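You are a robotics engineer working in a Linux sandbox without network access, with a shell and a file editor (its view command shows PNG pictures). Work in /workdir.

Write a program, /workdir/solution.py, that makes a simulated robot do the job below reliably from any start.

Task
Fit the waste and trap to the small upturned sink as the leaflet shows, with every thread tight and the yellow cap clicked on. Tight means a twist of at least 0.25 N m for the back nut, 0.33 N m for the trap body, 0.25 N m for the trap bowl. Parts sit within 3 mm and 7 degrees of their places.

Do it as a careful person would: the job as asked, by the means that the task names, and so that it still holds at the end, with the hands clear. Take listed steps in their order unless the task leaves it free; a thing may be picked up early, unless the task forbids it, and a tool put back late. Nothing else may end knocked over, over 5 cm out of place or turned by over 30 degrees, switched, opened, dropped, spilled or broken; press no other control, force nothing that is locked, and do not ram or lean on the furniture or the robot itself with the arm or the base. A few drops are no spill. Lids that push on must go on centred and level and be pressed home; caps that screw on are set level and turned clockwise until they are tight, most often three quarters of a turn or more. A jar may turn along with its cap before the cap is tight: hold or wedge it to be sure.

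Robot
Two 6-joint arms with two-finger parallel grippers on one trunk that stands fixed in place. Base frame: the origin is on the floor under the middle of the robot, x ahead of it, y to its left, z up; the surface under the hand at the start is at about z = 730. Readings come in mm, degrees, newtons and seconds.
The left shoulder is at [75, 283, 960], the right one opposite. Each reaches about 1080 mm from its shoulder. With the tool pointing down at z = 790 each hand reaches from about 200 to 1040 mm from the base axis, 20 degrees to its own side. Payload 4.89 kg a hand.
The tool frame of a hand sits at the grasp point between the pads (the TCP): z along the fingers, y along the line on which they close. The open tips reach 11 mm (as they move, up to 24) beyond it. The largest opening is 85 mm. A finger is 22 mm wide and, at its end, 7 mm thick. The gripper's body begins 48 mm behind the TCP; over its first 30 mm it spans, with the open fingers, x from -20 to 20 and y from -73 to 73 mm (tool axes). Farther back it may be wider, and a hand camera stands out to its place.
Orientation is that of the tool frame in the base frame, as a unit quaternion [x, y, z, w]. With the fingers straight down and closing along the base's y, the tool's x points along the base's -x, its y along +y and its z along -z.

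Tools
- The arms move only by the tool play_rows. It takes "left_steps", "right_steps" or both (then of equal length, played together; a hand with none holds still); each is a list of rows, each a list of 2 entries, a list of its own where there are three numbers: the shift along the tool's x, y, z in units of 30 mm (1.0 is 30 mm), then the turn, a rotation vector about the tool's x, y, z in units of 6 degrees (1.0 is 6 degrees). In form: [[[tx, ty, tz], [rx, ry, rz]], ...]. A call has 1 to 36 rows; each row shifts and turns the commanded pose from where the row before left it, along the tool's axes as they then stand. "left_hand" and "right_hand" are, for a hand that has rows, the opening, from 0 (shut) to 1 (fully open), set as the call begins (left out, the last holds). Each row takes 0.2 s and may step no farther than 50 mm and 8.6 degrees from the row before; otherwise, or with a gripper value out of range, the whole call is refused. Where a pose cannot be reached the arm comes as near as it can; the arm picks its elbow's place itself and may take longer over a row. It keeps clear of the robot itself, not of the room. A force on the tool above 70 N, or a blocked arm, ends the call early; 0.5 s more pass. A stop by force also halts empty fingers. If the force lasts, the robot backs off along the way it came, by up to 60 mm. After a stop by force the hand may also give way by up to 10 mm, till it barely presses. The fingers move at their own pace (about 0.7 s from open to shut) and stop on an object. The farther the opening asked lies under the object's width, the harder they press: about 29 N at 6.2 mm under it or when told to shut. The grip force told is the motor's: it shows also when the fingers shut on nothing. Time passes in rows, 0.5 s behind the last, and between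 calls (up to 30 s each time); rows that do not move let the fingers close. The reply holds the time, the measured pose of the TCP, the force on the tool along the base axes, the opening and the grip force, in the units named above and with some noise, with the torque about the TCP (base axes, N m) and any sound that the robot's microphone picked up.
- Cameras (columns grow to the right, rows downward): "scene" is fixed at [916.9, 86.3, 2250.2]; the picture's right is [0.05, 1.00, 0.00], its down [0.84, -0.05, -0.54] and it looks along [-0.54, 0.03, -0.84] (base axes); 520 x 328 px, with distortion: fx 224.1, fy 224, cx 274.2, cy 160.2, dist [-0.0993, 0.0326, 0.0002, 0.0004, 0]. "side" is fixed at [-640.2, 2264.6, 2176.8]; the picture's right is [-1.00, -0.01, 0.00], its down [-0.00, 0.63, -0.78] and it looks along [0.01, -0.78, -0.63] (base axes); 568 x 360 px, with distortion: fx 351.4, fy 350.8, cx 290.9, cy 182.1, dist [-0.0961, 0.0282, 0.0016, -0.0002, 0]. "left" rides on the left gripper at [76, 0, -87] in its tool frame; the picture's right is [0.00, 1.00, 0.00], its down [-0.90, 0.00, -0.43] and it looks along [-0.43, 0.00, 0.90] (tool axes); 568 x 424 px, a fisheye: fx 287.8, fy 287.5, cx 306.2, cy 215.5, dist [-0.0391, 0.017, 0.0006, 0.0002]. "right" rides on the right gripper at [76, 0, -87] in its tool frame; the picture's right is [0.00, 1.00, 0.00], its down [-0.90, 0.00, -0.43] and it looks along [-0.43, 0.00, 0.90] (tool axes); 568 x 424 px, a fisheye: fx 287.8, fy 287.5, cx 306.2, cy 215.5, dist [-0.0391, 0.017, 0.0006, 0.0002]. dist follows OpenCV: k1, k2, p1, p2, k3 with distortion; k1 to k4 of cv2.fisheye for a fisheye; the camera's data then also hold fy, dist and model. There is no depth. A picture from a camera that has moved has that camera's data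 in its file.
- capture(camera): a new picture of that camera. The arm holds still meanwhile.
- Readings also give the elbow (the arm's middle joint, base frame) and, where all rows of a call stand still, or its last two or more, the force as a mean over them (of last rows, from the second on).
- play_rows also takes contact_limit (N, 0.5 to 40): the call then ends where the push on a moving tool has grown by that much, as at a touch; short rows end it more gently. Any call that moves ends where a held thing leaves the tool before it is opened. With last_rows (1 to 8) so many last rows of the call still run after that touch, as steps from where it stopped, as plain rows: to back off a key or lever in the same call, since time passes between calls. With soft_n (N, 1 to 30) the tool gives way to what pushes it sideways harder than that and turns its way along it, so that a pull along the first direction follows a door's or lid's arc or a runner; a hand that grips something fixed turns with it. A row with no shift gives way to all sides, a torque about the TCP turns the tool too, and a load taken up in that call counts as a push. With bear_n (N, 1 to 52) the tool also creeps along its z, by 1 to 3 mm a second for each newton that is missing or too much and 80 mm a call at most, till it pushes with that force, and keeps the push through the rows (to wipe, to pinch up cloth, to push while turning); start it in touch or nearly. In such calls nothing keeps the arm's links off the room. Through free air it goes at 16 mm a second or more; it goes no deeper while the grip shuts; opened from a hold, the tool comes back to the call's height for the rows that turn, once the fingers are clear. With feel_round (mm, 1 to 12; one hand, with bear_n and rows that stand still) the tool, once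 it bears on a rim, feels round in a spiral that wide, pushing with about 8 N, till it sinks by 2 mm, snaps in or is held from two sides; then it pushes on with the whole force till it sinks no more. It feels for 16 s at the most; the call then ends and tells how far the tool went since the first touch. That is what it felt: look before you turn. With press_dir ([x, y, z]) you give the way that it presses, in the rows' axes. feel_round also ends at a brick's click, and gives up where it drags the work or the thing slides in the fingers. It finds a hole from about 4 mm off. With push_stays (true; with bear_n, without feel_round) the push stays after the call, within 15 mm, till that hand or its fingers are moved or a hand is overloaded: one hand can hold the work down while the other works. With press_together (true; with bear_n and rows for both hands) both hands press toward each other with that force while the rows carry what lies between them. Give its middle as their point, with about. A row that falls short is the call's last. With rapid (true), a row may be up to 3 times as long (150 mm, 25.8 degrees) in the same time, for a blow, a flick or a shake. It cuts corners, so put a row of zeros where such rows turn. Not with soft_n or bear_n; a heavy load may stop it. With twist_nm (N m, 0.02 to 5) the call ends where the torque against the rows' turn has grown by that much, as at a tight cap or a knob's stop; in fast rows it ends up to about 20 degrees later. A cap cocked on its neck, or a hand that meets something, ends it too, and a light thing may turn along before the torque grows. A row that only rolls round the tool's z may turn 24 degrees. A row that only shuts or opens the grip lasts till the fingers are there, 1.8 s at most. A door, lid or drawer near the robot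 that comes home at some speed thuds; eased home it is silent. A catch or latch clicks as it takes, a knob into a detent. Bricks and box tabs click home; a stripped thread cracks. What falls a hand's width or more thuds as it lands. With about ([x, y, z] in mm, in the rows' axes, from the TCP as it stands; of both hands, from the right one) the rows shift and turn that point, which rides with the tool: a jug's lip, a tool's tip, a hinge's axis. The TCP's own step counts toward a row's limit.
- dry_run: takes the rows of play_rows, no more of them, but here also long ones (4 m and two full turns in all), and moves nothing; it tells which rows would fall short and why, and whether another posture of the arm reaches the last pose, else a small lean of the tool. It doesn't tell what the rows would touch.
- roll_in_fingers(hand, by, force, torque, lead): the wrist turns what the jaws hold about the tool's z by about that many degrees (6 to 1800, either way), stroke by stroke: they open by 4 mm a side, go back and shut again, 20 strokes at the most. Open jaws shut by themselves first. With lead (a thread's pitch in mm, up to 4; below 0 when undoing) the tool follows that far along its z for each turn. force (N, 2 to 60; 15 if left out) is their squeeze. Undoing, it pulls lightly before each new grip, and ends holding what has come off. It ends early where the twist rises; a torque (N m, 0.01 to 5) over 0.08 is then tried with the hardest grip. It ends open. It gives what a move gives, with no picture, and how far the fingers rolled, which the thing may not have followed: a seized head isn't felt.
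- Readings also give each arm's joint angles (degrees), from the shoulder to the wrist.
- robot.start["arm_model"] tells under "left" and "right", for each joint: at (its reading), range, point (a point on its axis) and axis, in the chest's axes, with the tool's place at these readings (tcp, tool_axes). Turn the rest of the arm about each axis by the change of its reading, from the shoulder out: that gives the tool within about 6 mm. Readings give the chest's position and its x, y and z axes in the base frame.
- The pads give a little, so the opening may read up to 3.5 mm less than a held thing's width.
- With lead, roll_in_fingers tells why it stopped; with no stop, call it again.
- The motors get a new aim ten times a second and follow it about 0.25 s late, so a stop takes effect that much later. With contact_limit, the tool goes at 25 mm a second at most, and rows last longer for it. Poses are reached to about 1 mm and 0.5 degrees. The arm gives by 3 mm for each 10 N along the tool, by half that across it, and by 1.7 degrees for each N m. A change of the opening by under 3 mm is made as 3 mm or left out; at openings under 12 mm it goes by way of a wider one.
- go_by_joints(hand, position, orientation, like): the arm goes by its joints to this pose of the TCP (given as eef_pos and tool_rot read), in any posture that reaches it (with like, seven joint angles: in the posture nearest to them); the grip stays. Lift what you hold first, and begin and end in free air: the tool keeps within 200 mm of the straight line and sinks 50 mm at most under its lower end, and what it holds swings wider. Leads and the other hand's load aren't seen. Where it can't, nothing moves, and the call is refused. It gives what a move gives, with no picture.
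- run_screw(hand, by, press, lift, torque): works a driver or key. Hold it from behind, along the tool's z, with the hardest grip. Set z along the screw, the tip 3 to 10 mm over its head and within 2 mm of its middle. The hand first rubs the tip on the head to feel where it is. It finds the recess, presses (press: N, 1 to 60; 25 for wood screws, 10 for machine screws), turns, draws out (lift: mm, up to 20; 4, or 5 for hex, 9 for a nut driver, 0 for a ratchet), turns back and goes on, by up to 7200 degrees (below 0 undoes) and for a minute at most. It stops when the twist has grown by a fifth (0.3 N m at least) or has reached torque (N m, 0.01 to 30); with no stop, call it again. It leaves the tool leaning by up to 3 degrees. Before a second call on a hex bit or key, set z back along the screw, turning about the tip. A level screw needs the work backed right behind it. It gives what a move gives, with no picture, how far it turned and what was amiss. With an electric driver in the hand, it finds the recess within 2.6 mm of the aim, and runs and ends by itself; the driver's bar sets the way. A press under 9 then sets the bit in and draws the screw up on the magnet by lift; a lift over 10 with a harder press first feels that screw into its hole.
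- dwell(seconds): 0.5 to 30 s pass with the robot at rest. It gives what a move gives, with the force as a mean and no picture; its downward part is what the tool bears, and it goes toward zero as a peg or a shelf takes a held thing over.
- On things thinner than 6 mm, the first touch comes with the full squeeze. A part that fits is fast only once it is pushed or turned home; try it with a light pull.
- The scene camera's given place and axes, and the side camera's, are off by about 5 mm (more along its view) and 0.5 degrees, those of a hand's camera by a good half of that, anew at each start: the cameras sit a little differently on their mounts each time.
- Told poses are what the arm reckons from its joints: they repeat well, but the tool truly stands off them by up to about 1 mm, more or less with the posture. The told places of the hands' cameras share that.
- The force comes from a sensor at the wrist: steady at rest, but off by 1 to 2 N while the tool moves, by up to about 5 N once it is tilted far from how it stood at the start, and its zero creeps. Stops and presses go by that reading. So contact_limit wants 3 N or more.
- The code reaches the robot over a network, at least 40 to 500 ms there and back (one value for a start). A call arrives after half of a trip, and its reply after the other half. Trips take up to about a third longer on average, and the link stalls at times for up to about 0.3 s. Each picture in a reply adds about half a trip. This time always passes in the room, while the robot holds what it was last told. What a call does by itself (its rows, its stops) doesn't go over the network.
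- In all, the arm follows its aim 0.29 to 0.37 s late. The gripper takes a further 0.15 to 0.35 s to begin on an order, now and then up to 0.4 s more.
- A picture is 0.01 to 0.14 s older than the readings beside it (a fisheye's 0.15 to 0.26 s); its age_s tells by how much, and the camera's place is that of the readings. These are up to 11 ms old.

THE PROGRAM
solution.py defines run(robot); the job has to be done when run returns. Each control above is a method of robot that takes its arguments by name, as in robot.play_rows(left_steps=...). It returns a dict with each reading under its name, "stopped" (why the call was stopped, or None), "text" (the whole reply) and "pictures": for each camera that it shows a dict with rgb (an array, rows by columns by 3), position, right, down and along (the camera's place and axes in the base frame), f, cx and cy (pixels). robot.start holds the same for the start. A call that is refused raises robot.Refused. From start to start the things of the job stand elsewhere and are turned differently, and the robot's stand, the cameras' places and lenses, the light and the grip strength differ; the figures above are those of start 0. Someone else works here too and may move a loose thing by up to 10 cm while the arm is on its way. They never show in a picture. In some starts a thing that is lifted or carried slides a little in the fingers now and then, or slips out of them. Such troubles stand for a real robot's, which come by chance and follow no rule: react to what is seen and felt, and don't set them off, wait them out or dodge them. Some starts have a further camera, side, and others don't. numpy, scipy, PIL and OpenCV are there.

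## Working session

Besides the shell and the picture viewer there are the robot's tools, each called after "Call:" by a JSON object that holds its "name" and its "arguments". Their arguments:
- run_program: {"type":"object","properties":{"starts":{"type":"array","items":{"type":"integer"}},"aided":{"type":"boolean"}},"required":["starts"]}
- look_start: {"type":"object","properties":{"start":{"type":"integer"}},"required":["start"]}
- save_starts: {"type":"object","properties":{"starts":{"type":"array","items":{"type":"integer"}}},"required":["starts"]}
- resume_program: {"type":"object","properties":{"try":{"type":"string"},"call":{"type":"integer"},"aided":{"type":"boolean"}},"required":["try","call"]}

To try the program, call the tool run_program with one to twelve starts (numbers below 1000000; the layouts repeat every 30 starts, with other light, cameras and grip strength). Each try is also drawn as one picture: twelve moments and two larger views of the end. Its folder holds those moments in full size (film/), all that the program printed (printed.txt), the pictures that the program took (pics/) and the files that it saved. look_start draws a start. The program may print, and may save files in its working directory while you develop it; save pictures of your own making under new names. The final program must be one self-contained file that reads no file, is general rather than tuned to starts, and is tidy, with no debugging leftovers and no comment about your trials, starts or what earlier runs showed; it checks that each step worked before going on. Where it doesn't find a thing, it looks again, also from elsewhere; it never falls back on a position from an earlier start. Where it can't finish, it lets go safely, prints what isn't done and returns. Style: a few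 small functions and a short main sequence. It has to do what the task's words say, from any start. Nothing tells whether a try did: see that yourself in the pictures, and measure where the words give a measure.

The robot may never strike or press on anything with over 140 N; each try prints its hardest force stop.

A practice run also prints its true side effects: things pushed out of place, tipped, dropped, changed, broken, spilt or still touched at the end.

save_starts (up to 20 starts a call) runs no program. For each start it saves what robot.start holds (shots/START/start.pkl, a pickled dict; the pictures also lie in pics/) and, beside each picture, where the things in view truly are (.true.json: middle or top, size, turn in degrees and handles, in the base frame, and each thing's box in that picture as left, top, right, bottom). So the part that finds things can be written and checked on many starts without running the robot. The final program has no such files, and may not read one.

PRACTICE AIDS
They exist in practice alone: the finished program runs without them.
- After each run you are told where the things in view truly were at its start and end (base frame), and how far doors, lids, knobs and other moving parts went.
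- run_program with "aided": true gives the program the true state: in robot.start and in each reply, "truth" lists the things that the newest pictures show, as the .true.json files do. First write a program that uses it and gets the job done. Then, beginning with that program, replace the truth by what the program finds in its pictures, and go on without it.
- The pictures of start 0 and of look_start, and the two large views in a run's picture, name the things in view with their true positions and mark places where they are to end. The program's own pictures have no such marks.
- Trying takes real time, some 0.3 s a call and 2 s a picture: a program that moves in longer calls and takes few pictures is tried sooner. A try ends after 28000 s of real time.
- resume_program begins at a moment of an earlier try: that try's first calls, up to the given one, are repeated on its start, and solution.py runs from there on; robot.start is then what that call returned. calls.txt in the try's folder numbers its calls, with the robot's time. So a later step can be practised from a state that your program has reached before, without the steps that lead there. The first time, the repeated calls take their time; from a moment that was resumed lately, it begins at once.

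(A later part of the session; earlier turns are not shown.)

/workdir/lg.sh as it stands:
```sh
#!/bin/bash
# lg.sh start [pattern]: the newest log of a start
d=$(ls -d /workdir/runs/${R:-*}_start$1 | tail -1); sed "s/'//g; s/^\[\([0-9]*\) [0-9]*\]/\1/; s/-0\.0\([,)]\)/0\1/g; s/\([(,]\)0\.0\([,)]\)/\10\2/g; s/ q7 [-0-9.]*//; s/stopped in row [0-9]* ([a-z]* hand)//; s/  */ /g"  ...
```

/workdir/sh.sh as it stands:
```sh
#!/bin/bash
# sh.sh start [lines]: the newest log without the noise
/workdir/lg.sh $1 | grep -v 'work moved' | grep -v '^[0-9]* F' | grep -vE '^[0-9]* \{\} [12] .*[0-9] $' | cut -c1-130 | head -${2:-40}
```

```bash
cd /workdir; ./sh.sh 26 26
```

```text
443 examine trap seal v3 0.56 (100.0,-184.7,-130.5) t0 err(1.1,0,1.0) tt0 
443 plan leaning_goals open 73 room 3.0 tilt 0 yaw -76 -> (96,-168,-121) tilt 0 yaw -76 room 6.8
447 {contact_limit: 6} 8 (100.0,-184.9,-121.7) F (0,0.4,0) Tz 0.01 w 73.3 
449 {} 2 (95.9,-169.1,-112.6) F (-0.2,0,0.0) Tz -0.03 w 56.3 : the held 
451 unseated (95.7,-168.2,-128.5) t0 err(1.9,3.5,2.0) tt19
457 examine trap seal v7 0.60 (95.2,-171.3,-129.0) t18 err(1.3,0.4,1.5) tt19 
457 plan seat_goals open 22 room 4.1 tilt 0 yaw 15 -> (0,3,83) tilt 0 yaw 0 room 5.4
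461 {contact_limit: 6} 9 (101.4,-195.1,-101.1) F (-0.2,0,0.3) Tz 0.02 w 22.4 
462 hold w 7.2 (-9.2,31.2,19.3) (0.12,-0.29,-0.95)
463 picked w 7.2 (95.1,-171.0,-104.0) t18 err(2.2,0.7,-0.4) tt15
465 in hand v8 w 7.2 slid (0,0.0,0) (0,0,0) (0.2,2.9,103.4) t18 err(1.4,0.6,-1.0) tt15
466 {contact_limit: 4} 5 (0.2,-20.8,109.1) F (-0.1,0.6,0) Tz 0.0 w 7.2 
466 letting go (0.4,4.1,80.6) t18 err(1.6,-0.2,-0.8) tt14 w 7.2
474 examine trap seal v11 0.51 (0.7,-3.9,52.4) t21 err(0.8,-0.2,1.0) tt21 mis(4.9,10.4,21.4,0)
476 {contact_limit: 4} 10 (1.5,-7.1,62.6) F (-0.7,1.3,1.6) Tz -0.03 w 64.0 : the forc 
477 {contact_limit: 5} 2 (0.8,0.1,63.1) F (-1.0,0.3,0.5) Tz -0.07 w 64.0 
478 centred tube (0.9,-0.3,43.0) t0 err(1.1,0.4,0.5) tt0
484 examine trap seal v14 0.56 (0.3,-0.9,51.3) t16 err(1.4,-0.2,1.8) tt14 mis(1.7,9.3,15.5,0)
486 {contact_limit: 4} 7 (0.9,0.5,78.2) F (0,0.4,-0.4) Tz -0.01 w 49.3 : the force 
487 {bear_n: 6} 3 (1.0,0.6,70.5) F (0.2,0.2,0.2) Tz 0.0 w 49.3 
488 pressed False (0.6,0.7,42.0) t0 err(1.7,1.5,0.5) tt0
494 examine trap seal v17 0.53 (0.4,-0.2,42.0) t0 err(1.5,0.5,0.5) tt0 mis(1.2,0,0.0,0)
494 == DONE trap seal
495 END robot time 1140.8
```

```bash
cd /workdir; wc -l src/*.py; cat mk.sh lg.sh sh.sh st.sh; cat src/h_work.py
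```

```text
   88 src/a_pose.py
  171 src/b_shape.py
  264 src/c_view.py
  125 src/d_arm.py
  152 src/e_bench.py
  143 src/f_find.py
  141 src/g_hold.py
  274 src/h_work.py
 1358 total
#!/bin/bash
# mk.sh [verbosity] [run call steps]: build the development version
cd /workdir; cat src/*.py dev/wrap.py > solution.py; echo "_VERB = ${1:-0}" >> solution.py
python3 - "$2" "$3" "${4:-10}" >> solution.py <<'P'
import sys,pickle
r,c,n=sys.argv[1:]
if not r: print('_RESUME = None')
else:
    S=pickle.load(open(f'runs/{r}/states.pkl','rb'))
    if int(c) not in S: print('states at',{k:pickle.loads(v)['k'] for k,v in S.items()},file=sys.stderr)
    print('_RESUME =',repr(S[int(c)])); print('_STEPS =',n)
P
python3 -c "import ast;ast.parse(open('solution.py').read())"
#!/bin/bash
# lg.sh start [pattern]: the newest log of a start
d=$(ls -d /workdir/runs/${R:-*}_start$1 | tail -1); sed "s/'//g; s/^\[\([0-9]*\) [0-9]*\]/\1/; s/-0\.0\([,)]\)/0\1/g; s/\([(,]\)0\.0\([,)]\)/\10\2/g; s/ q7 [-0-9.]*//; s/stopped in row [0-9]* ([a-z]* hand)//; s/  */ /g" $d/log.txt | grep -E "${2:-.}" | cut -c1-${3:-170}
#!/bin/bash
# sh.sh start [lines]: the newest log without the noise
/workdir/lg.sh $1 | grep -v 'work moved' | grep -v '^[0-9]* F' | grep -vE '^[0-9]* \{\} [12] .*[0-9] $' | cut -c1-130 | head -${2:-40}
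#!/bin/bash
# st.sh run: resume points of a run
python3 -c "
import pickle,sys
S=pickle.load(open('/workdir/runs/$1/states.pkl','rb')); print({k:pickle.loads(v)['k'] for k,v in S.items()})"


# ---------------------------------------------------------------- handling

def straddle(bench, part, grip, check=True):
    """Put the open fingers round a part, after a last look that it is still there."""
    arm, tool = bench.arm, part.pose @ grip.tool
    above = shift(way_out(tool) * 40) @ tool
    go(bench, above, grip.opening)
    if check and grade(part, part.pose, [arm.look()], bench.others(part, tool[:3, 3], 200)) < 0.12:
        raise Trouble("the %s is no longer there" % part.name)
    arm.reach(line(arm.aim, above))
    if arm.touch(tool, 6) or norm((arm.pose - tool)[:3, 3]) > 4:
        raise Trouble("the fingers did not get to the %s" % part.name)


def take_hold(bench, part, grip, check=True):
    """Close the fingers on a part. At a ring that lies flat, they first go right down to the surface."""
    arm = bench.arm
    straddle(bench, part, grip, check)
    if moved(part.pose, part.shape.skin)[:, 2].max() < bench.level(part.pose[:3, 3]) + 7:
        arm.stay(grip.width + 5, rows=3, bear_n=3)
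    arm.stay(part.shut)
    if not part.shut + 1 < arm.width < grip.width + 3:
        raise Trouble("the fingers missed the %s" % part.name)


def let_go(bench, opening):
    arm = bench.arm
    arm.load = None
    arm.stay(opening)
    arm.reach(line(arm.aim, shift(way_out(arm.aim) * 40) @ arm.aim, 20))


def pick_up(bench, part, grip):
    arm = bench.arm
    take_hold(bench, part, grip)
    arm.load, arm.held, arm.taken = part, grip.tool, arm.pose
    part.turned, part.fast = 0, False
    arm.reach(line(arm.aim, shift(way_out(arm.aim) * 25) @ arm.aim, 10))


def hover(bench, part, goal, rise):
    """Bring the held part so high over a pose, with a look at how it sits in the fingers: it may have slid."""
    arm = bench.arm
    go(bench, raised(goal, rise) @ arm.held)
    if not part.soft:
        others = bench.others(part, part.pose[:3, 3], 0)
        pose = fit(part.shape, part.pose, [arm.look()], (1.5, 0.1, 1.5, 0.2, 3, 2), (6, 4, 3, 2, 2), others, arm.pose)
        arm.held = inv(pose) @ arm.pose
    arm.reach(line(arm.aim, raised(goal, rise) @ arm.held))


def set_down(bench, part, grip, goal):
    pick_up(bench, part, grip)
    hover(bench, part, goal, 15)
    bench.arm.touch(raised(goal, -2.5) @ bench.arm.held)
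    let_go(bench, grip.opening)


def unseat(bench, part, grip, goal):
    """Ease a limp ring partly off its stand, so that a finger fits inside it. A full grip would bind it to the stand."""
    straddle(bench, part, grip)
    bench.arm.stay(grip.width - 2.5)
    bench.arm.follow([raised(bench.arm.aim, (goal - part.pose)[2, 3]), goal @ grip.tool])
    part.pose = raised(goal, -7)
    let_go(bench, grip.opening)


def find_mouth(arm, tool, lever):
    """Ease a held ring onto a post that it meets with the TCP at a pose, and tell how far it had to be moved over.

    Where it bears on the post's rim, the torque tells on which side. The rim lies by the lever under the TCP.
    """
    over = np.zeros(3)
    for _ in range(6):
        arm.reach(line(arm.aim, shift(over + 2 * Z) @ tool, 5))
        free = arm.force[2]
        for depth in (1, 2.3, 3.6):
            if arm.force[2] - free < 3.5:
                arm.reach([shift(over - depth * Z) @ tool])
        if arm.force[2] - free < 1.3:
            break
        bearing = arm.wrench()
        arm.reach([shift(over + 3 * Z) @ tool])
        force, torque = bearing - arm.wrench()
        over = over + 0.8 * unit(cross(Z, torque + cross(Z * lever / 1000, force)))
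    return over


def start_thread(arm, part):
    """Turn the held part till a light pull shows that its thread has taken.

    A thread ends three turns after it takes, so one that is late is lifted off and started again.
    """
    start = arm.aim
    for _ in range(8):
        arm.stay(rows=3, bear_n=8)
        arm.twist(20, 5, bear_n=8)
        arm.stay(rows=2, bear_n=1)
        resting, force = arm.aim, arm.force[2]
        arm.reach([raised(resting, 2.5)])
        if force - arm.force[2] > 4:
            arm.reach([resting])
            part.turned = 45
            return arm.twist(25, bear_n=8)
        arm.reach(line(arm.aim, raised(start, 5)))
        arm.touch(raised(start, -1), 6)
    raise Trouble("the thread of the %s did not take" % part.name)


def insert(bench, part, grip, goal):
    """Set a part on the work; start its thread, or click it on."""
    arm, centre = bench.arm, goal[:3, 3]
    work = np.vstack([moved(other.pose, other.shape.skin) for other in bench.others(part, centre, 130)])
    mouth = work[norm((work - centre)[:, :2], axis=1) < part.shape.outer[0] + 4, 2].max()
    rise = max(mouth - moved(goal, part.shape.skin)[:, 2].min(), 0)
    pick_up(bench, part, grip)
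    hover(bench, part, goal, rise + 14)
    tool = goal @ arm.held
    if part.shape.inner[0] > 20 and not part.soft:
        tool = shift(find_mouth(arm, raised(tool, rise), tool[2, 3] + rise - mouth)) @ tool
    arm.touch(raised(tool, -2.5))
    if (arm.pose - tool)[2, 3] > 3.5 and not part.rubber:
        arm.stay(rows=2, bear_n=8, feel_round=4)
    if part.torque:
        start_thread(arm, part)
    if part is bench.cap:
        arm.heard = ""
        arm.stay(rows=4, bear_n=20)
        part.fast = "snap" in arm.heard
    if not part.rubber:
        arm.stay(rows=2, bear_n=1)
    let_go(bench, grip.opening)
    if part.rubber:
        part.pose = bench.seat(part)


def bring(bench, part):
    """Take a part to its seat, or first set it down so that it can be taken there."""
    ways = [(straight_grips, seat_goals, insert), (slanted_grips, table_goals, set_down), (crosswise_grips, table_goals, set_down)]
    if part is bench.trap_seal:
        ways = [(straight_grips, leaning_goals, unseat) if bench.on_stand(part.pose, 8) else (wall_grips, seat_goals, insert)]
    for arm in arms_for(bench, part.pose[:3, 3]):
        employ(bench, arm)
        for grips, goals, move in ways:
            chosen = plan(bench, part, grips, goals)
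            if chosen:
                bench.tried.append(part.pose @ chosen[0].tool)
                return move(bench, part, *chosen)
    raise Trouble("there is no room to take the %s" % part.name)


def stroke(arm, part, zero):
    """Turn the held part as far as the wrist goes: briskly, then in small steps near the end of its three turns."""
    brisk = min(arm.winding(arm.joints) - 2, 1040 - part.turned)
    if brisk > 0:
        part.turned = 1040 if arm.twist(brisk, bear_n=8, twist_nm=0.3) else part.turned + brisk
    strained = 0
    while part.turned >= 1040 and not part.fast and arm.winding(arm.joints) > 5:
        resisted = arm.torque[2] - zero > 0.12
        arm.twist(1.5 if strained else 2.5 if resisted else 5, bear_n=24 + 2 * strained if resisted else 8)
        strained += arm.torque[2] - zero > 0.3
        part.fast = arm.torque[2] - zero > part.torque or strained > 8


def screw(bench, part):
    """Run a started thread down, stroke by stroke, and tighten it."""
    arm, centre = bench.arm, bench.seat(part)[:2, 3]
    for _ in range(10):
        part.pose = shift([*centre, part.pose[2, 3]]) @ turn(Z, heading(part.pose))
        grips = [(cost + winding_cost(arm, part.pose @ grip.tool), grip) for cost, grip in straight_grips(bench, part) if cost < 0.1]
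        grip = next(iter(best_grips(bench, part, grips, 1)), None)
        if grip is None:
            raise Trouble("there is no room to turn the %s" % part.name)
        zero = arm.torque[2]
        take_hold(bench, part, grip, check=False)
        held = inv(arm.pose) @ part.pose
        stroke(arm, part, zero)
        arm.stay(rows=2, bear_n=1)
        part.pose = arm.pose @ held
        let_go(bench, grip.opening)
        centre = part.pose[:2, 3]
        if part.fast:
            return


def centre_ring(bench, part):
    """Scoop the low side of a cocked ring in against the neck, so that its high side can slip off the neck's rim."""
    arm, seat, side = bench.arm, bench.seat(part)[:3, 3], unit(part.pose[:3, 2] * (1, 1, 0))
    sag = max(seat[2] - 1 - moved(part.pose, part.shape.skin)[:, 2].min(), 0)
    hand = turn(cross(Z, side), 12) @ hand_down(np.zeros(3), wrapped(2 * math.degrees(math.atan2(side[1], side[0])) + 180) / 2)
    end = shift(seat + 28 * side - 2.5 * Z) @ hand @ shift((0, -32 * np.sign(hand[:3, 1] @ side), -fingertip(64)))
    start = shift(8 * side - 1.8 * sag * Z) @ end
    go(bench, raised(shift(8 * side) @ end, 45), 64)
    arm.touch(start)
    arm.touch(end, 5)
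    arm.reach(line(arm.aim, shift(3 * side + 10 * Z) @ end, 3) + [raised(end, 45)])


def press(bench, part):
    """Push a part home with the fingertips, one of them on its high side."""
    arm, seat = bench.arm, bench.seat(part)
    top = part.shape.skin[:, 2].max() + fingertip(part.press)
    grips = (Grip(hand_down(Z * top, spin), part.press, part.press) for spin in range(0, 360, 15))
    options = [(-20 * abs((seat @ grip.tool)[:3, 1] @ part.pose[:3, 2]) + (seat @ grip.tool)[0, 0], grip) for grip in grips]
    arm.heard = ""
    for grip in roomiest(options, lambda grip: bench.gap(moved(raised(seat, 4) @ grip.tool, hand_points(part.press)), part), 1):
        tool = seat @ grip.tool
        go(bench, raised(tool, (part.pose - seat)[2, 3] + 20), part.press)
        arm.touch(raised(tool, -2))
        arm.stay(rows=3, bear_n=6 if part.press else 20)
        arm.reach(line(arm.aim, raised(arm.aim, 15), 8))
    part.pose, part.fast = seat, "snap" in arm.heard


def is_home(bench, part):
    aside, above, tilt, askew = bench.misfit(part)
    return aside < 2.5 and abs(above) < 2.5 and tilt < 6 and abs(askew) < 6 and (part.fast or bool(part.press))


def recover(bench, error):
    """Put back what the hand still holds, or guess where it fell; then open the hand and take it clear."""
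    arm, part = bench.arm, bench.arm.load
    lost = part and "left the" in str(error)
    with suppress(Trouble):
        if part and not lost and not bench.carries(part):
            go(bench, raised(arm.taken, 20))
            arm.touch(arm.taken)
    with suppress(Trouble):
        let_go(bench, arm.width + 12)
    if lost and norm((part.pose - bench.seat(part))[:2, 3]) < 25:
        part.pose = raised(bench.seat(part), part.entry)
    elif lost:
        skin = moved(part.pose, part.shape.skin)
        part.pose = raised(part.pose, (bench.level(skin) - skin[:, 2]).max())


def install(bench, part):
    """Work on a part until the pictures show it home."""
    trouble = "the %s would not go home" % part.name
    for _ in range(12):
        try:
            locate(bench, part)
            if is_home(bench, part):
                return
            if not bench.carries(part) or abs(bench.misfit(part)[3]) > 5 and not part.torque:
                bring(bench, part)
            elif part.torque and part.fast:
                break
            elif part.torque:
                screw(bench, part)
            elif part is bench.trap_seal and bench.misfit(part)[0] > 2:
                centre_ring(bench, part)
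            else:
                press(bench, part)
        except Trouble as error:
            trouble = str(error)
            recover(bench, error)
    raise Trouble(trouble)


def run(robot):
    bench = Bench(robot)
    waiting = list(bench.parts)
    try:
        take_stock(bench)
        while waiting:
            install(bench, waiting[0])
            waiting.pop(0)
    except Trouble as error:
        print("Not fitted: %s (%s)." % (", ".join(part.name for part in waiting), error))
    with suppress(Trouble):
        park(bench, bench.arm)
```

```bash
cd /workdir; cat src/g_hold.py src/e_bench.py
```

```text
# ---------------------------------------------------------------- choosing a grip

@dataclass
class Grip:
    tool: np.ndarray  # the TCP in the frame of the part
    width: float
    opening: float
    rest: np.ndarray = None  # how the part is turned when it is set down from this grip


def straight_grips(bench, part):
    """Grips along the axis from above, with their costs."""
    width = part.across(part.tips)
    for spin, short, spare in product(range(0, 360, 15), (0, 1.5, 3), (15, 8)):
        askew = 0 if part.round else abs(math.sin(math.radians(spin)))
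        if askew < 0.6:
            tool = hand_down(Z * (part.tips + short + fingertip(width)), spin)
            yield 4 * askew + short / 2, Grip(tool, width, width + spare)


def slanted_grips(bench, part, depths=(22, 13, 7), pitches=(45, 35, 55)):
    """Grips on an end of the part with the hand at a slant to its axis, so that it can be tipped over; with costs.

    Held by its upper end, it can be stood up; held by its lower end, it can be laid on its side.
    """
    heights = part.shape.skin[:, 2]
    ends = (0, 180) if part.reversible or tilt_of(part.pose) > 115 else (0,)
    for end, depth, pitch, spin, roll, spare in product(ends, depths, pitches, range(0, 360, 15), (0, 180), (13, 8)):
        top = -heights.min() if end else heights.max()
        width, sine, cosine = part.across(-top if end else top), math.sin(math.radians(pitch)), math.cos(math.radians(pitch))
        tips = [-np.clip(width / 2 - 1.5 - 11 * cosine, 0, 11 * sine), 0, top - min(depth, np.ptp(heights) - 1.5) + 11 * sine]
        side = turn(X, end) @ turn(Z, spin)
        tool = side @ shift(tips) @ turn(Y, pitch) @ hand_down(Z * fingertip(width), roll)
        rest = turn(Y, -90 if pitch > 60 or end and not part.reversible else 0) @ inv(side)
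        yield (depths[0] - depth) / 5 + abs(pitch - pitches[0]) / 10, Grip(tool, width, width + spare, rest)


def crosswise_grips(bench, part):
    """Grips across a lying part, with which it can be laid down where there is more room; with costs."""
    return slanted_grips(bench, part, (28, 22, 13), (90, 75, 105))


def wall_grips(bench, part):
    """Upright grips on the wall of a limp ring, with one finger inside it, which leave it round; with costs."""
    outer, inner = part.shape.outer[0], part.shape.inner[0]
    for spin, under, opening, roll in product(range(0, 360, 15), (7, 6, 5, 4, 1.3), (22, 17), (0, 180)):
        wall = part.pose @ turn(Z, spin) @ shift(Y * (outer + inner) / 2)
        tool = hand_down(wall[:3, 3] + Z * (fingertip(outer - inner) - under), heading(wall) + roll)
        yield 10 * abs(wall[2, 0]) + 1.5 * (7 - under), Grip(inv(part.pose) @ tool, outer - inner, opening)


def way_out(tool):
    """The steepest way in which the open fingers slide off what they hold."""
    return unit(Z - tool[2, 1] * tool[:3, 1])


def room_for(bench, part, pose, grip):
    """The least gap round the hand, on its way in, at a part that has this pose."""
    tool = pose @ grip.tool
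    gap = bench.gap(moved(tool, hand_points(round(grip.width))), part)
    for back in (0, 15, 35) if gap > 0 else ():
        hand = moved(tool, hand_points(round(grip.opening))) + way_out(tool) * back
        gap = min(gap, bench.gap(hand, part), part.shape.distance(moved(inv(pose), hand)).min() + 1)
    return min(gap, *(bench.arm_gap(shift(way_out(tool) * back) @ tool) for back in (0, 50))) if gap > 0 else gap


def roomiest(options, room, plenty, count=1):
    """The best of (cost, option) pairs by the room that they leave, up to plenty, less their cost."""
    rated = []
    for cost, option in sorted(options, key=lambda pair: pair[0]):
        if sum(score >= plenty - cost for score, _ in rated) >= count:
            break
        gap = room(option)
        if gap > 0.5:
            rated.append((min(gap, plenty) - cost, option))
    return [option for _, option in ranked(rated)[:count]]


def best_grips(bench, part, grips, count):
    """The grips that can be taken where the part lies, with an upright hand preferred."""
    def room(grip):
        shut = part.shape.distance(moved(grip.tool, hand_points(math.ceil(grip.width)))).min()
        return room_for(bench, part, part.pose, grip) if shut > -1.5 else shut

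    options = []
    for cost, grip in grips:
        tool = part.pose @ grip.tool
        if tool[2, 2] < -0.45 and abs(tool[2, 1]) < 0.6:
            repeats = sum(norm((tool - other)[:3, 3]) < 12 and norm((tool - other)[:3, :3]) < 0.3 for other in bench.tried)
            options.append((cost + 2 * repeats + 5 * abs(tool[2, 1]) + 3 * tool[2, 2] + 0.3 * tool[0, 0], grip))
    return roomiest(options, room, 7, count)


def winding_cost(arm, tool):
    """Less for a pose from which the wrist can turn farther clockwise."""
    joints = arm.solve(tool)
    return 0 if joints is None else -arm.winding(joints) / 30


def seat_goals(bench, part, grip):
    """The poses in which an upright hand may set the part on the work, with their costs.

    A ring that droops from a grip on its wall is held a little toward its low side, which then lands first and clear of the rim.
    """
    entry = raised(bench.seat(part), part.entry)
    for yaw in range(0, 360, 15) if part.round else [part.lead]:
        goal = entry @ turn(Z, yaw) @ shift(grip.tool[:3, 3] * (-0.08, -0.08, 0)) @ aligning(grip.tool[:3, 2], -Z)
        tool = goal @ grip.tool
        yield winding_cost(bench.arm, tool) if part.torque else 0.3 * tool[0, 0], goal


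def table_goals(bench, part, grip):
    """Poses at free and level spots in which the part may be set down, with their costs."""
    corners = [bench.origin + (x, y * bench.arm.outward, 0) for x, y in ((-130, 140), (130, 380))]
    spots = lattice(np.min(corners, 0), np.max(corners, 0), 20).reshape(-1, 3)
    spots[:, 2] = bench.level(spots)
    rim = (part.shape.outer[0] + 8) * np.r_[np.eye(3)[:2], -np.eye(3)[:2]]
    free = ranked((min(bench.gap(spot[None] + 25 * Z, part), 70) - norm(spot - part.pose[:3, 3]) / 15, spot)
                  for spot in spots if np.all(bench.level(spot + rim) == spot[2]))
    rest = raised(grip.rest, -moved(grip.rest, part.shape.skin)[:, 2].min())
    for (score, spot), yaw in product(free[:12:2], range(0, 360, 30)):
        goal = shift(spot) @ turn(Z, yaw) @ rest
        if rest[2, 3] < 37 and bench.gap(moved(raised(goal, 6), part.shape.skin), part) > 12:
            yield -score / 5 + 2 * abs(rotation_vector(goal @ inv(part.pose))[2]) / 180, goal


def leaning_goals(bench, part, grip):
    """Poses from which a ring that is lifted off its stand comes to lean on it, with their costs."""
    for side in (-17, 17):
        goal = shift((part.pose @ grip.tool)[:3, 0] * side + 9 * Z) @ part.pose
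        yield -min(bench.gap(moved(raised(goal, 20), part.shape.skin), part), 30), goal


def plan(bench, part, grips, goals):
    """A grip and a goal that both leave room for the hand, or None."""
    for grip in best_grips(bench, part, grips(bench, part), 6):
        for goal in roomiest(goals(bench, part, grip), lambda goal: room_for(bench, part, raised(goal, 4), grip), 7):
            return grip, goal
    return None


# ---------------------------------------------------------------- the bench

TABLE, BOARD, STAND, BASIN = -152, -142, -133, -65  # heights from the top of the sink's tail
AHEAD = np.array([500, 0, 730.0 - TABLE])
SPOUT = -90  # the way in which the overflow spout and the trap's outlet point
SINK = Shape(pipe(BASIN - 0.5, 0, 19.4, 15.5), spacing=2, filling=[
    pipe(BOARD, -140, 125), pipe(BOARD, -110, 112), pipe(-110, -80, 105), pipe(-80, -70, 98), pipe(-70, BASIN - 0.5, 88, 15.5)])
STANDS = Shape(pipe(BOARD, -128, 19, x=100, y=-270), *(
    pipe(BOARD, top, radius, x=x, y=y) for x, y, boss in ((-100, 185, 19), (-100, 270, 19), (100, -185, 22.5))
    for top, radius in ((STAND, 26), (STAND + 4, boss))))


class Bench:
    """The arms and what stands before them, as far as it is known. Places are reckoned from the top of the sink's tail."""

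    def __init__(self, robot):
        self.arms = [Arm(robot, "left"), Arm(robot, "right")]
        self.parts = kit()
        self.collar, self.body, self.trap_seal, self.cap = (self.parts[k] for k in (1, 5, 7, 9))
        self.sink = Part("sink", SINK, (-1.15, 0.28, -1.25), pose=shift(AHEAD))
        self.stands = Part("stands", STANDS, pose=shift(AHEAD))
        self.tried = []  # the hand's poses in the grips taken so far

    @property
    def origin(self):
        return self.stands.pose[:3, 3]

    def level(self, points):
        """The height of the table, the board or the basin under points."""
        offsets = abs(points - self.origin)
        on_basin = norm((points - self.sink.pose[:3, 3])[..., :2], axis=-1) < 88
        return self.origin[2] + np.select([on_basin, (offsets[..., 0] < 150) & (offsets[..., 1] < 320)], [BASIN, BOARD], TABLE)

    def on_stand(self, pose, within):
        return norm((STANDS.base + self.origin - pose[:3, 3])[:, :2], axis=1).min() < within

    def others(self, part, point=None, within=np.inf):
        """The sink and the other parts whose poses are known."""
        known = [other for other in self.parts if other is not part and other.pose is not None]
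        return [self.sink] + [other for other in known if point is None or norm(other.pose[:3, 3] - point) < within]

    def room_gap(self, points):
        """How near points come to the wall and to the leaflet's sloping stand."""
        x, y, z = (points - self.origin).T
        leaflet = np.max([0.89 * (183 - x) + 0.454 * (z - TABLE), abs(y) - 310, z - 113], axis=0)
        return min(leaflet.min(), y.min() + 625)

    def gap(self, points, skip=None):
        """How near points come to anything. Heights are known best, so a gap over the table counts threefold."""
        x, y, z = (points - self.origin).T
        board = np.max([abs(x) - 150, abs(y) - 320, 3 * (z - BOARD)], axis=0)
        gap = min(3 * (z.min() - TABLE), board.min(), self.room_gap(points))
        for thing in self.others(skip) + [self.stands]:
            inside = moved(inv(thing.pose), points)
            inside = inside[np.all((inside > thing.shape.box[0] - gap) & (inside < thing.shape.box[1] + gap), axis=1)]
            gap = thing.shape.distance(inside).min(initial=gap)
        return gap

    def arm_gap(self, tool):
        """How near the working arm's links come to the room with the tool at a pose; none is left out of reach."""
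        joints = self.arm.solve(tool)
        if joints is None:
            return -np.inf
        points = self.arm.chain(joints)[1][3:]
        return self.room_gap(np.vstack([points, (points[1:] + points[:-1]) / 2])) - 65

    def seat(self, part):
        """The pose that a part has when it is fitted: the body in line with the collar, the cap on the body's spigot."""
        guide = {self.body: self.collar, self.cap: self.body}.get(part)
        yaw = heading(guide.pose) if guide and guide.pose is not None else SPOUT
        return self.sink.pose @ turn(Z, yaw) @ shift([-57 * (part is self.cap), 0, part.seat])

    def misfit(self, part):
        """How far a part is off its seat: sideways, upward, in tilt and in its turn."""
        off = inv(self.seat(part)) @ part.pose
        return norm(off[:2, 3]), off[2, 3], tilt_of(off), 0 if part.round else heading(off)

    def carries(self, part):
        """Whether the part sits on the work, home or not."""
        if part.pose is None:
            return False
        aside, above, tilt, _ = self.misfit(part)
        return aside < 8 and -6 < above < part.entry + 50 and tilt < 30


# ---------------------------------------------------------------- moving about

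def routes(arm, goal, winding):
    """Paths to a pose at which the wrist has this winding: ever higher, straight or by way of an upright hand."""
    now = arm.winding(arm.joints)
    for height in min(arm.aim[2, 3], goal[2, 3]) + np.arange(0, 480, 20):
        first, last = (raised(pose, max(height - pose[2, 3], 0)) for pose in (arm.aim, goal))
        yield first, line(first, last, roll_near=now - winding), last
        middle = (first + last)[:3, 3] / 2
        middle = hand_down(0.7 * middle + 0.3 * np.array([500, 283 * arm.outward, middle[2]]), 0)
        yield first, line(first, middle, roll_near=now - 168) + line(middle, last, roll_near=168 - winding), last


def go(bench, goal, opening=None):
    """Take the working hand to a pose, over whatever is in its way and within its reach."""
    arm = bench.arm
    joints = arm.solve(goal, 0)
    if joints is None:
        raise Trouble("a pose is out of the %s arm's reach" % arm.side)
    points = np.vstack([hand_points(round(width)) for width in (arm.width, opening or arm.width)])
    if arm.load:
        points = np.vstack([points, moved(inv(arm.held), arm.load.shape.skin)])
    clear = []
    for first, across, last in routes(arm, goal, arm.winding(joints)):
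        if len(clear) < 8 and all(bench.gap(moved(pose, points), arm.load) > 12 for pose in [first] + across):
            clear.append((sum(arm.solve(pose, 0) is None for pose in across), line(arm.aim, first) + across + line(last, goal)))
            if clear[-1][0] == 0:
                break
    if not clear:
        raise Trouble("there is no way for the %s arm" % arm.side)
    arm.reach(min(clear, key=lambda entry: entry[0])[1], opening)


def park(bench, arm):
    goal = hand_down(bench.origin + (-100, 330 * arm.outward, 240), 0)
    bench.arm = arm
    if norm((arm.pose - goal)[:3, 3]) > 20:
        go(bench, goal)


def employ(bench, arm):
    """Give the work to one arm, and send the other out of its way."""
    if arm is not bench.arm:
        park(bench, bench.arm)
        bench.arm = arm


def arms_for(bench, point):
    """The arms, first the one on the side of a point; over the sink, first the one at work."""
    aside = (point - bench.sink.pose[:3, 3])[:2]
    return sorted(bench.arms, key=lambda arm: -arm.outward * aside[1] if norm(aside) > 90 else arm is not bench.arm)


def views_round(bench, point, offset=(-60, 0, 95), yaws=(-110, 0, 110), lean=0):
    """Pictures of a point from several sides. It lies at the offset from the TCP, or as near it as room and reach allow."""
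    views = []
    for yaw in sorted(yaws, reverse=heading(bench.arm.pose @ DOWN) > 0):
        pose = shift(point) @ turn(Z, yaw) @ turn(Y, -lean) @ DOWN
        goals = (raised(pose, rise) @ shift(-X * ahead - offset) for rise in range(0, 160, 15) for ahead in (0, 45, -45, 90))
        goal = next((goal for goal in goals if bench.gap(moved(goal, hand_points(85))) > 15 and bench.arm_gap(goal) > 5), None)
        if goal is not None:
            go(bench, goal, 85)
            views.append(bench.arm.look())
    return views
```

```bash
cd /workdir; cat src/d_arm.py src/f_find.py; sed -n '/^class Part/,$p' src/b_shape.py
```

```text
# ---------------------------------------------------------------- arms

def line(start, goal, stride=45.0, roll_near=0):
    """Poses along the straight line, a row apart, with the roll about the fingers taken nearest to a given one."""
    change = inv(start) @ goal
    lean, way = rotation_vector(aligning(Z, change[:3, 2])), (goal - start)[:3, 3]
    roll = roll_near + wrapped(heading(change) - roll_near)
    count = max(1, math.ceil(max(norm(way) / stride, (norm(lean) + abs(roll)) / 8.2)))
    return [shift(way * k / count) @ start @ turn(lean, k / count) @ turn(Z, roll * k / count) for k in range(1, count + 1)]


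class Arm:
    """One arm: its readings, its kinematics and its moves."""

    def __init__(self, robot, side):
        self.robot, self.side = robot, side
        self.outward = 1 if side == "left" else -1
        self.model = {key: np.array(value) for key, value in robot.start["arm_model"][side].items()}
        self.chest = shift(robot.start["chest position"])
        self.wrist_sense = round(self.model["axis"][6] @ self.model["tool_axes"][2])
        self.mount, self.bias = np.eye(4), np.zeros(3)
        self.load = self.held = self.taken = None  # the part in the hand, the TCP in its frame, and where it was taken
        self.heard = ""
        self.read(robot.start)
        self.aim = self.pose

    def read(self, reply):
        self.pose = shift(reply[self.side + "_eef_pos"] - self.bias)
        self.pose[:3, :3] = Rotation.from_quat(reply[self.side + "_tool_rot"]).as_matrix()
        self.force, self.torque = np.array(reply[self.side + "_ft_force"]), np.array(reply[self.side + "_ft_torque"])
        self.width = reply[self.side + "_grip_width"]
        self.joints = np.array(reply[self.side + "_joint angles"])
        self.heard += "".join(row for row in reply["text"].splitlines() if "heard" in row)
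        if self.load:
            self.load.pose = self.pose @ inv(self.held)

    def chain(self, joints):
        """The tool's pose, and a point on each joint with its axis, at these joint angles."""
        link, points, axes = self.chest, [], []
        for point, axis, change in zip(self.model["point"], self.model["axis"], joints - self.model["at"]):
            points.append(moved(link, point))
            axes.append(link[:3, :3] @ axis)
            link = link @ turn(axis, change, point)
        tool = shift(self.model["tcp"])
        tool[:3, :3] = self.model["tool_axes"].T
        return link @ tool, np.array(points), np.array(axes)

    def solve(self, goal, margin=1.0):
        """The joint angles that reach a pose with a margin to the arm's limits, or None."""
        joints = self.model["at"].copy()
        for _ in range(40):
            tool, points, axes = self.chain(joints)
            spin = np.radians(rotation_vector(goal @ inv(tool)))
            error = np.r_[(goal[:3, 3] - tool[:3, 3]) / 300, spin]
            if norm(error) < 2e-3:
                joints[6] = wrapped(joints[6])
                low, high = self.model["range"][:6].T
                inside = np.all((joints[:6] >= np.minimum(low + 4, 0)) & (joints[:6] <= np.maximum(high - 4, 0)))
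                off_shoulder = norm((points[6] - points[0])[:2]) > 222 + 10 * margin
                bent = 16 + 16 * margin < joints[3] < 158.5 - 2.5 * margin
                return joints if inside and off_shoulder and bent and abs(joints[6]) < 174 - 6 * margin else None
            jacobian = np.hstack([cross(axes, tool[:3, 3] - points) / 300, axes]).T
            step = np.degrees(np.linalg.solve(jacobian.T @ jacobian + 1e-3 * np.eye(7), jacobian.T @ error))
            step[:6] /= max(1, abs(step[:6]).max() / 20)
            joints += step
        return None

    def winding(self, joints):
        """How far the wrist can still turn clockwise."""
        return 168 - self.wrist_sense * joints[6]

    def follow(self, poses, opening=None, **options):
        """Go through poses, a row each, and tell whether a limit that was asked for ended the move."""
        for first in range(0, len(poses), 36):
            ends = poses[first:first + 36]
            steps = [inv(before) @ after for before, after in zip([self.aim] + ends, ends)]
            call = {self.side + "_steps": np.round([[step[:3, 3] / 30, rotation_vector(step) / 6] for step in steps], 5).tolist()}
            if opening is not None and first == 0:
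                call[self.side + "_hand"] = float(np.clip(opening / 85, 0, 1))
            try:
                reply = self.robot.play_rows(**call, **options)
            except self.robot.Refused as error:
                raise Trouble(str(error)) from error
            self.read(reply)
            stopped = reply["stopped"]
            self.aim = self.pose if stopped or "bear_n" in options else ends[-1]
            if stopped and "asked" not in stopped and "feel_round" not in options and (self.load or "left the" not in stopped):
                raise Trouble(stopped)
            if stopped:
                return True
        return False

    def stay(self, opening=None, rows=1, **options):
        return self.follow([self.aim] * rows, opening, **options)

    def reach(self, poses, opening=None):
        """Follow poses through free air and come to rest at the last."""
        self.follow(poses + poses[-1:], opening)
        self.aim = self.pose
        if norm((self.pose - poses[-1])[:3, 3]) > 8 or norm(rotation_vector(inv(self.pose) @ poses[-1])) > 6:
            raise Trouble("the %s arm fell short" % self.side)

    def wrench(self):
        """Force and torque at rest, as the mean of a few readings."""
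        readings = []
        for _ in range(3):
            self.stay()
            readings.append([self.force, self.torque])
        return np.mean(readings, 0)

    def touch(self, goal, force=4):
        """Go gently toward a pose and tell whether something was met."""
        return self.follow(line(self.aim, goal, 5), contact_limit=force)

    def twist(self, angle, stride=18, **options):
        """Roll clockwise about the fingers, and tell whether a limit ended it."""
        count = math.ceil(abs(angle) / stride)
        return self.follow([self.aim @ turn(Z, angle * k / count) for k in range(1, count + 1)], **options)

    def look(self):
        picture = dict(self.robot.capture(camera=self.side)["pictures"][self.side])
        picture["position"] = picture["position"] - self.bias
        return View(picture, self.pose, self.width, self.mount)


# ---------------------------------------------------------------- looking for things

SURE, DOUBTFUL = 0.55, 0.36  # grades that need no second look, and that are just believed at close range
STATIONS = ((0, 275), (0, -275), (130, 0), (-130, 0), (0, 450), (0, -400))


def spot_sink(bench, point):
    """The rough pose of the sink: a brass tail amid a white basin, seen from high over a point."""
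    go(bench, hand_down(point + (-30, 0, 320), 0), 85)
    view = bench.arm.look()
    places = (lattice(point - 280, point + 280, 4) + Z * point[2]).reshape(-1, 1, 3)
    ring = np.array([turn(Z, yaw)[:3, 0] for yaw in range(0, 360, 30)])
    tail = sample(view.likeness(bench.sink), view.project(places + np.r_[18 * ring - 3 * Z, 18 * ring - 40 * Z]))
    basin = sample(view.likeness(bench.stands), view.project(places + np.r_[60 * ring, 80 * ring] + BASIN * Z))
    return shift(places[np.argmax(tail.mean(1) * basin.mean(1) ** 2), 0])


def measure_sink(bench, rough):
    """The pose of the sink as the working arm sees it, or None. This also shows how the arm's camera sits."""
    top = rough[:3, 3]
    views = views_round(bench, top, (25, 0, 75), (-120, -40, 40, 120))
    views += views_round(bench, top, (25, 0, 75), (-130, -60, 60, 130), lean=30)
    views += views_round(bench, top, (0, 0, 160), (-90, 30))
    shifts = np.array(list(product(range(-24, 25, 3), range(-24, 25, 3), range(-6, 7, 3))), float)
    mount, pose = calibrate(SINK, best_shift(bench.sink, rough, shifts, views, ())[1], views)
    if len(views) < 5 or grade(bench.sink, pose, views) < DOUBTFUL:
        return None
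    bench.arm.mount = mount
    return pose


def take_stock(bench):
    """Find the sink, let both arms agree on its place, and note where the parts lie."""
    left, right = bench.arms
    park(bench, right)
    bench.arm = left
    for step in ((0, 0, 0), (60, 120, 0), (60, -120, 0)):
        bench.sink.pose = bench.stands.pose = spot_sink(bench, AHEAD + step)
        pose = measure_sink(bench, bench.sink.pose)
        if pose is not None:
            break
    else:
        raise Trouble("the sink was not found")
    bench.sink.pose = bench.stands.pose = pose
    plainest_last = lambda part: (not norm(part.colour[1:]) > 0.2, -part.shape.outer[0], -part.shape.radius)
    survey(bench, STATIONS[0], sorted(bench.parts[:5], key=plainest_last))
    employ(bench, right)
    seen = measure_sink(bench, pose)
    if seen is None:
        raise Trouble("the right arm did not see the sink")
    right.bias = (seen - pose)[:3, 3]
    right.aim = right.pose = shift(-right.bias) @ right.pose
    survey(bench, STATIONS[1], sorted(bench.parts[5:], key=plainest_last))


def survey(bench, station, parts):
    """Look over a stretch of the table for parts; what is not plain is looked at more closely."""
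    centre = bench.origin + (*station, BOARD)
    employ(bench, arms_for(bench, centre)[0])
    views = views_round(bench, centre, (-10, 0, 260), (-90, 0, 90))
    places = lattice(bench.origin + (-185, station[1] - 280, 0), bench.origin + (210, station[1] + 280, 0))
    places[..., 2] = bench.level(places)
    for part in parts if views else ():
        others = bench.others(part)
        found = search(part, views, likely_spots(part, views, places, others, 8), bench.level, others)
        for _ in range(3):
            if not found or found[0][0] < 0.15:
                break
            score, part.pose = found[0]
            if score > SURE or examine(bench, part):
                break
            found = [entry for entry in found if norm((entry[1] - found[0][1])[:3, 3]) > 30]


def examine(bench, part):
    """Look closely where a part is thought to be. Its pose is then exact, or None."""
    centre = part.pose[:3, 3]
    employ(bench, arms_for(bench, centre)[0])
    views, starts = views_round(bench, centre), [part.pose]
    if not views:
        part.pose = None
        return False
    if bench.carries(part):
        follow_work(bench, part, views)
        starts += [raised(bench.seat(part), rise) for rise in range(0, 20 + max(0, round(-part.seat)), 15)]
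    others = bench.others(part, centre, 200)
    found = ranked(entry for start in starts for entry in settle(part, start, views, bench.level, others, (9, 20)))
    if not (bench.carries(part) and found and found[0][0] > DOUBTFUL):
        found = ranked(found + search(part, views, [np.r_[centre[:2], bench.level(centre)]], bench.level, others))
    score, pose = polish(part, found[0][1], views, others) if found else (0, None)
    part.pose = at_rest(bench, part, pose, views, others) if score > DOUBTFUL else None
    for other in bench.others(part, centre, 150)[1:]:
        if not bench.carries(other):
            beside = bench.others(other, centre, 200)
            score, pose = ranked(settle(other, other.pose, views, bench.level, beside, ()) + [(0, None)])[0]
            other.pose = pose if score > DOUBTFUL else other.pose
    if bench.carries(part):
        follow_work(bench, part, views)
    return part.pose is not None


def follow_work(bench, newest, views):
    """The sink is light and slides a little: put it, with what it carries, where the pictures show it."""
    work = [bench.sink] + [part for part in bench.parts if bench.carries(part)]
    guide = bench.body if bench.body.turned and bench.body in work else bench.sink
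    for thing in (guide, bench.collar):
        if thing in work:
            beside = [other for other in work if other is not thing]
            near = best_shift(thing, thing.pose, lattice([-12] * 2, [12] * 2, 2).reshape(-1, 3), views, beside)[1]
            fits = [fit(thing.shape, start, views, (2, 2, 0.001, 0.001, 0.001, 4), (6, 4, 3, 2, 2), beside)
                    for start in [thing.pose, near][:1 + (thing is guide)]]
            pose = max(fits, key=lambda pose: grade(thing, pose, views, beside))
            step = shift((pose - bench.sink.pose)[:3, 3] * (1, 1, 0) * (thing is guide))
            for other in work:
                other.pose = other.pose if other is newest else step @ other.pose
            thing.pose = bench.sink.pose if thing is bench.sink else pose


def at_rest(bench, part, pose, views, others):
    """The pose right side up where that is all one, and quite flat where the part looks to stand flat on something."""
    if part.reversible and tilt_of(pose) > 90:
        pose = pose @ turn(X, 180)
    centre, options = pose[:3, 3], [(0.75 * grade(part, pose, views, others), pose)]
    flat = aligning(pose[:3, 2], Z * np.sign(pose[2, 2]), centre) @ pose
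    level = bench.origin[2] + STAND + 4 * (not part.rubber) if bench.on_stand(pose, 12) else bench.level(centre)
    gap = (pose - bench.seat(part))[2, 3] if bench.carries(part) else moved(flat, part.shape.skin)[:, 2].min() - level
    if angle_between(pose[:3, 2], flat[:3, 2]) < 8 and abs(gap) < (2.5 if bench.carries(part) else 4.5):
        resting = fit(part.shape, raised(flat, -gap), views, (3, 3, 0.001, 0.001, 0.001, 5), (3, 2, 2), others)
        options.append((grade(part, resting, views, others), resting))
    return ranked(options)[0][1]


def locate(bench, part):
    """Find a part: where it was last, or else anywhere on the table."""
    if part.pose is not None and examine(bench, part):
        return
    for station in STATIONS if bench.arm.outward > 0 else np.multiply(STATIONS, (1, -1)):
        survey(bench, station, [part])
        if part.pose is not None and examine(bench, part):
            return
    raise Trouble("the %s was not found" % part.name)
class Part:
    """A thing on the bench. Its origin is the middle of its axis; a branch that matters points along x."""
    name: str
    shape: Shape
    colour: tuple = (0, 0, 0)  # logarithms: brightness, red over green, blue over green
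    rests: tuple = (0,)  # the tilts in which it can lie
    reversible: bool = False
    seat: float = 0  # its height, when fitted, over the top of the sink's tail
    entry: float = 0  # how far over its seat it is set down
    tips: float = 0  # how far up its axis the fingertips go
    shut: float = 0  # the opening that holds it
    rubber: bool = False
    soft: bool = False  # whether the grip squashes it
    lead: float = 0  # how far it is set down short of its turn, since a thread will take it round
    torque: float = 0  # the twist that its thread is given, N m
    press: float = 0  # the opening with which the fingertips press it home
    pose: np.ndarray = None
    turned: float = 0  # how far it has been screwed on
    fast: bool = False  # whether it has been felt to be tight, or heard to click

    @property
    def round(self):
        return not self.shape.base[:, 0].any()

    def across(self, z):
        """Its outer diameter near a height on its axis."""
        radii = norm(self.shape.skin[:, :2], axis=1)
        return 2 * radii[(abs(self.shape.skin[:, 2] - z) < 7.5) & (radii < self.shape.outer[0] + 0.1)].max()


def kit():
    """The parts in the leaflet's order."""
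    washer = Part("lower washer", Shape(pipe(-2.5, 2.5, 28.8, 20.2)), (-1.65, 0, 0), reversible=True,
                  seat=-62.5, entry=2.5, tips=-4.5, shut=54, rubber=True, press=43)
    body = Shape(pipe(-33, 19.3, 27.6, 20.6), pipe(18.5, 33.7, 22.6, 19.6), branch(21, 62.8, 1, 16, 12.8),
                 branch(-22, -57, -4, 7.75), pipe(-4, 31, 7.75, 4.3, x=-57), pipe(10, 19, 10.5, x=-57),
                 filling=[pipe(-20, 20, 22, 19), pipe(-22, -14, 22, 12)])
    return [
        washer,
        Part("overflow collar", Shape(pipe(-11, 11, 26.8, 20.6), branch(22, 57.8, 0, 8.9, 6)), (-0.75, -0.02, 0.03),
             (0, 90), True, seat=-48.6, tips=-5, shut=46, lead=2, press=43),
        replace(washer, name="upper washer", seat=-35, entry=0),
        Part("back nut", Shape(pipe(-7, 7, 27.8, 20.6)), (-1.1, -0.45, -0.3), (0, 90), True,
             seat=-25.3, entry=7.5, tips=-3, shut=45, torque=0.42),
        Part("tail seal", Shape(pipe(3, 5.5, 19.6, 11.5), pipe(-5.5, 3.5, 14.3, 11.5), spacing=2), (-1.1, 1.05, -0.2),
             (0, 35, 180), seat=-2.5, entry=4, tips=-1.5, shut=22, rubber=True, soft=True, press=28),
        Part("trap body", body, (0.05, 0, 0), (0, 90, 180), seat=21, entry=7.5, tips=3, shut=40, lead=14, torque=0.5),
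        Part("dip tube", Shape(pipe(-35, 35, 13.6, 11.8)), (-0.7, 0.04, -0.04), (0, 90), True,
             seat=43, tips=17, shut=15, press=20),
        Part("trap seal", Shape(pipe(-2.5, 2.5, 28.9, 23.5)), (-0.75, -0.48, 0.55), reversible=True,
             seat=42, entry=41, tips=-9.8, rubber=True, soft=True, press=49),
        Part("trap bowl", Shape(pipe(-24, 23.5, 27.6, 23), filling=[pipe(20, 24, 24.5)]), (0.1, 0, 0), (0, 90, 180),
             seat=69, entry=6, tips=1.5, shut=42, torque=0.42),
        Part("yellow cap", Shape(pipe(-9, 8.8, 10.7, 8), filling=[pipe(6, 9.3, 9)], spacing=1.5), (-0.7, 0.27, -1.3),
             (0, 90, 180), seat=48, entry=1, tips=-3, shut=10)]


def fingertip(width):
    """How far the fingertips reach beyond the TCP at an opening."""
    return math.sqrt(57.1 ** 2 - (width / 2 - 4.9) ** 2) - 32.7


def hand_blocks(width):
    """The gripper as blocks, each given by its eight corners in the tool frame; the last three are out of sight."""
    half, tip = width / 2, fingertip(width)
    finger = [(11, (half, half + 7, tip), (half, half + 7, tip - 38)),
              (8, (half + 7, half + 13, tip - 6), (half + 7, half + 13, tip - 38)),
              (19.5, (half, half + 31, tip - 40), (half - 2, half + 31, tip - 55)),
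              (14, (half + 17, half + 31, tip - 50), (52, 70, -88)),
              (19.5, (half - 2, half + 12, tip - 48), (6, 22, -80))]
    blocks = [[[x, side * y, z] for *ys, z in ends for y in ys for x in (-reach, reach)]
              for reach, *ends in finger for side in (-1, 1)]
    for xs, reach, zs in (((-20, 20), 42, (-48, -100)), ((-38, 38), 38, (-97, -200)),
                          ((-55, -30), 16, (-82, -122)), ((62, 98), 15, (-80, -115))):
        blocks.append([[x, y, z] for z in zs for y in (-reach, reach) for x in xs])
    return np.array(blocks, float)


@lru_cache(None)
def hand_points(width):
    """Points all through the gripper, the closer together the nearer its tips."""
    points = []
    for corners in hand_blocks(width).reshape(-1, 2, 2, 2, 3):
        spacing = 5.5 - min(corners[..., 2].max(), 0) / 4.5
        sides = (norm(np.diff(corners, axis=k), axis=-1).max() for k in range(3))
        shares = (np.linspace([1, 0], [0, 1], 1 + math.ceil(side / spacing)) for side in sides)
        points.append(np.einsum("ai,bj,ck,ijkx->abcx", *shares, corners).reshape(-1, 3))
    return np.vstack(points)
```

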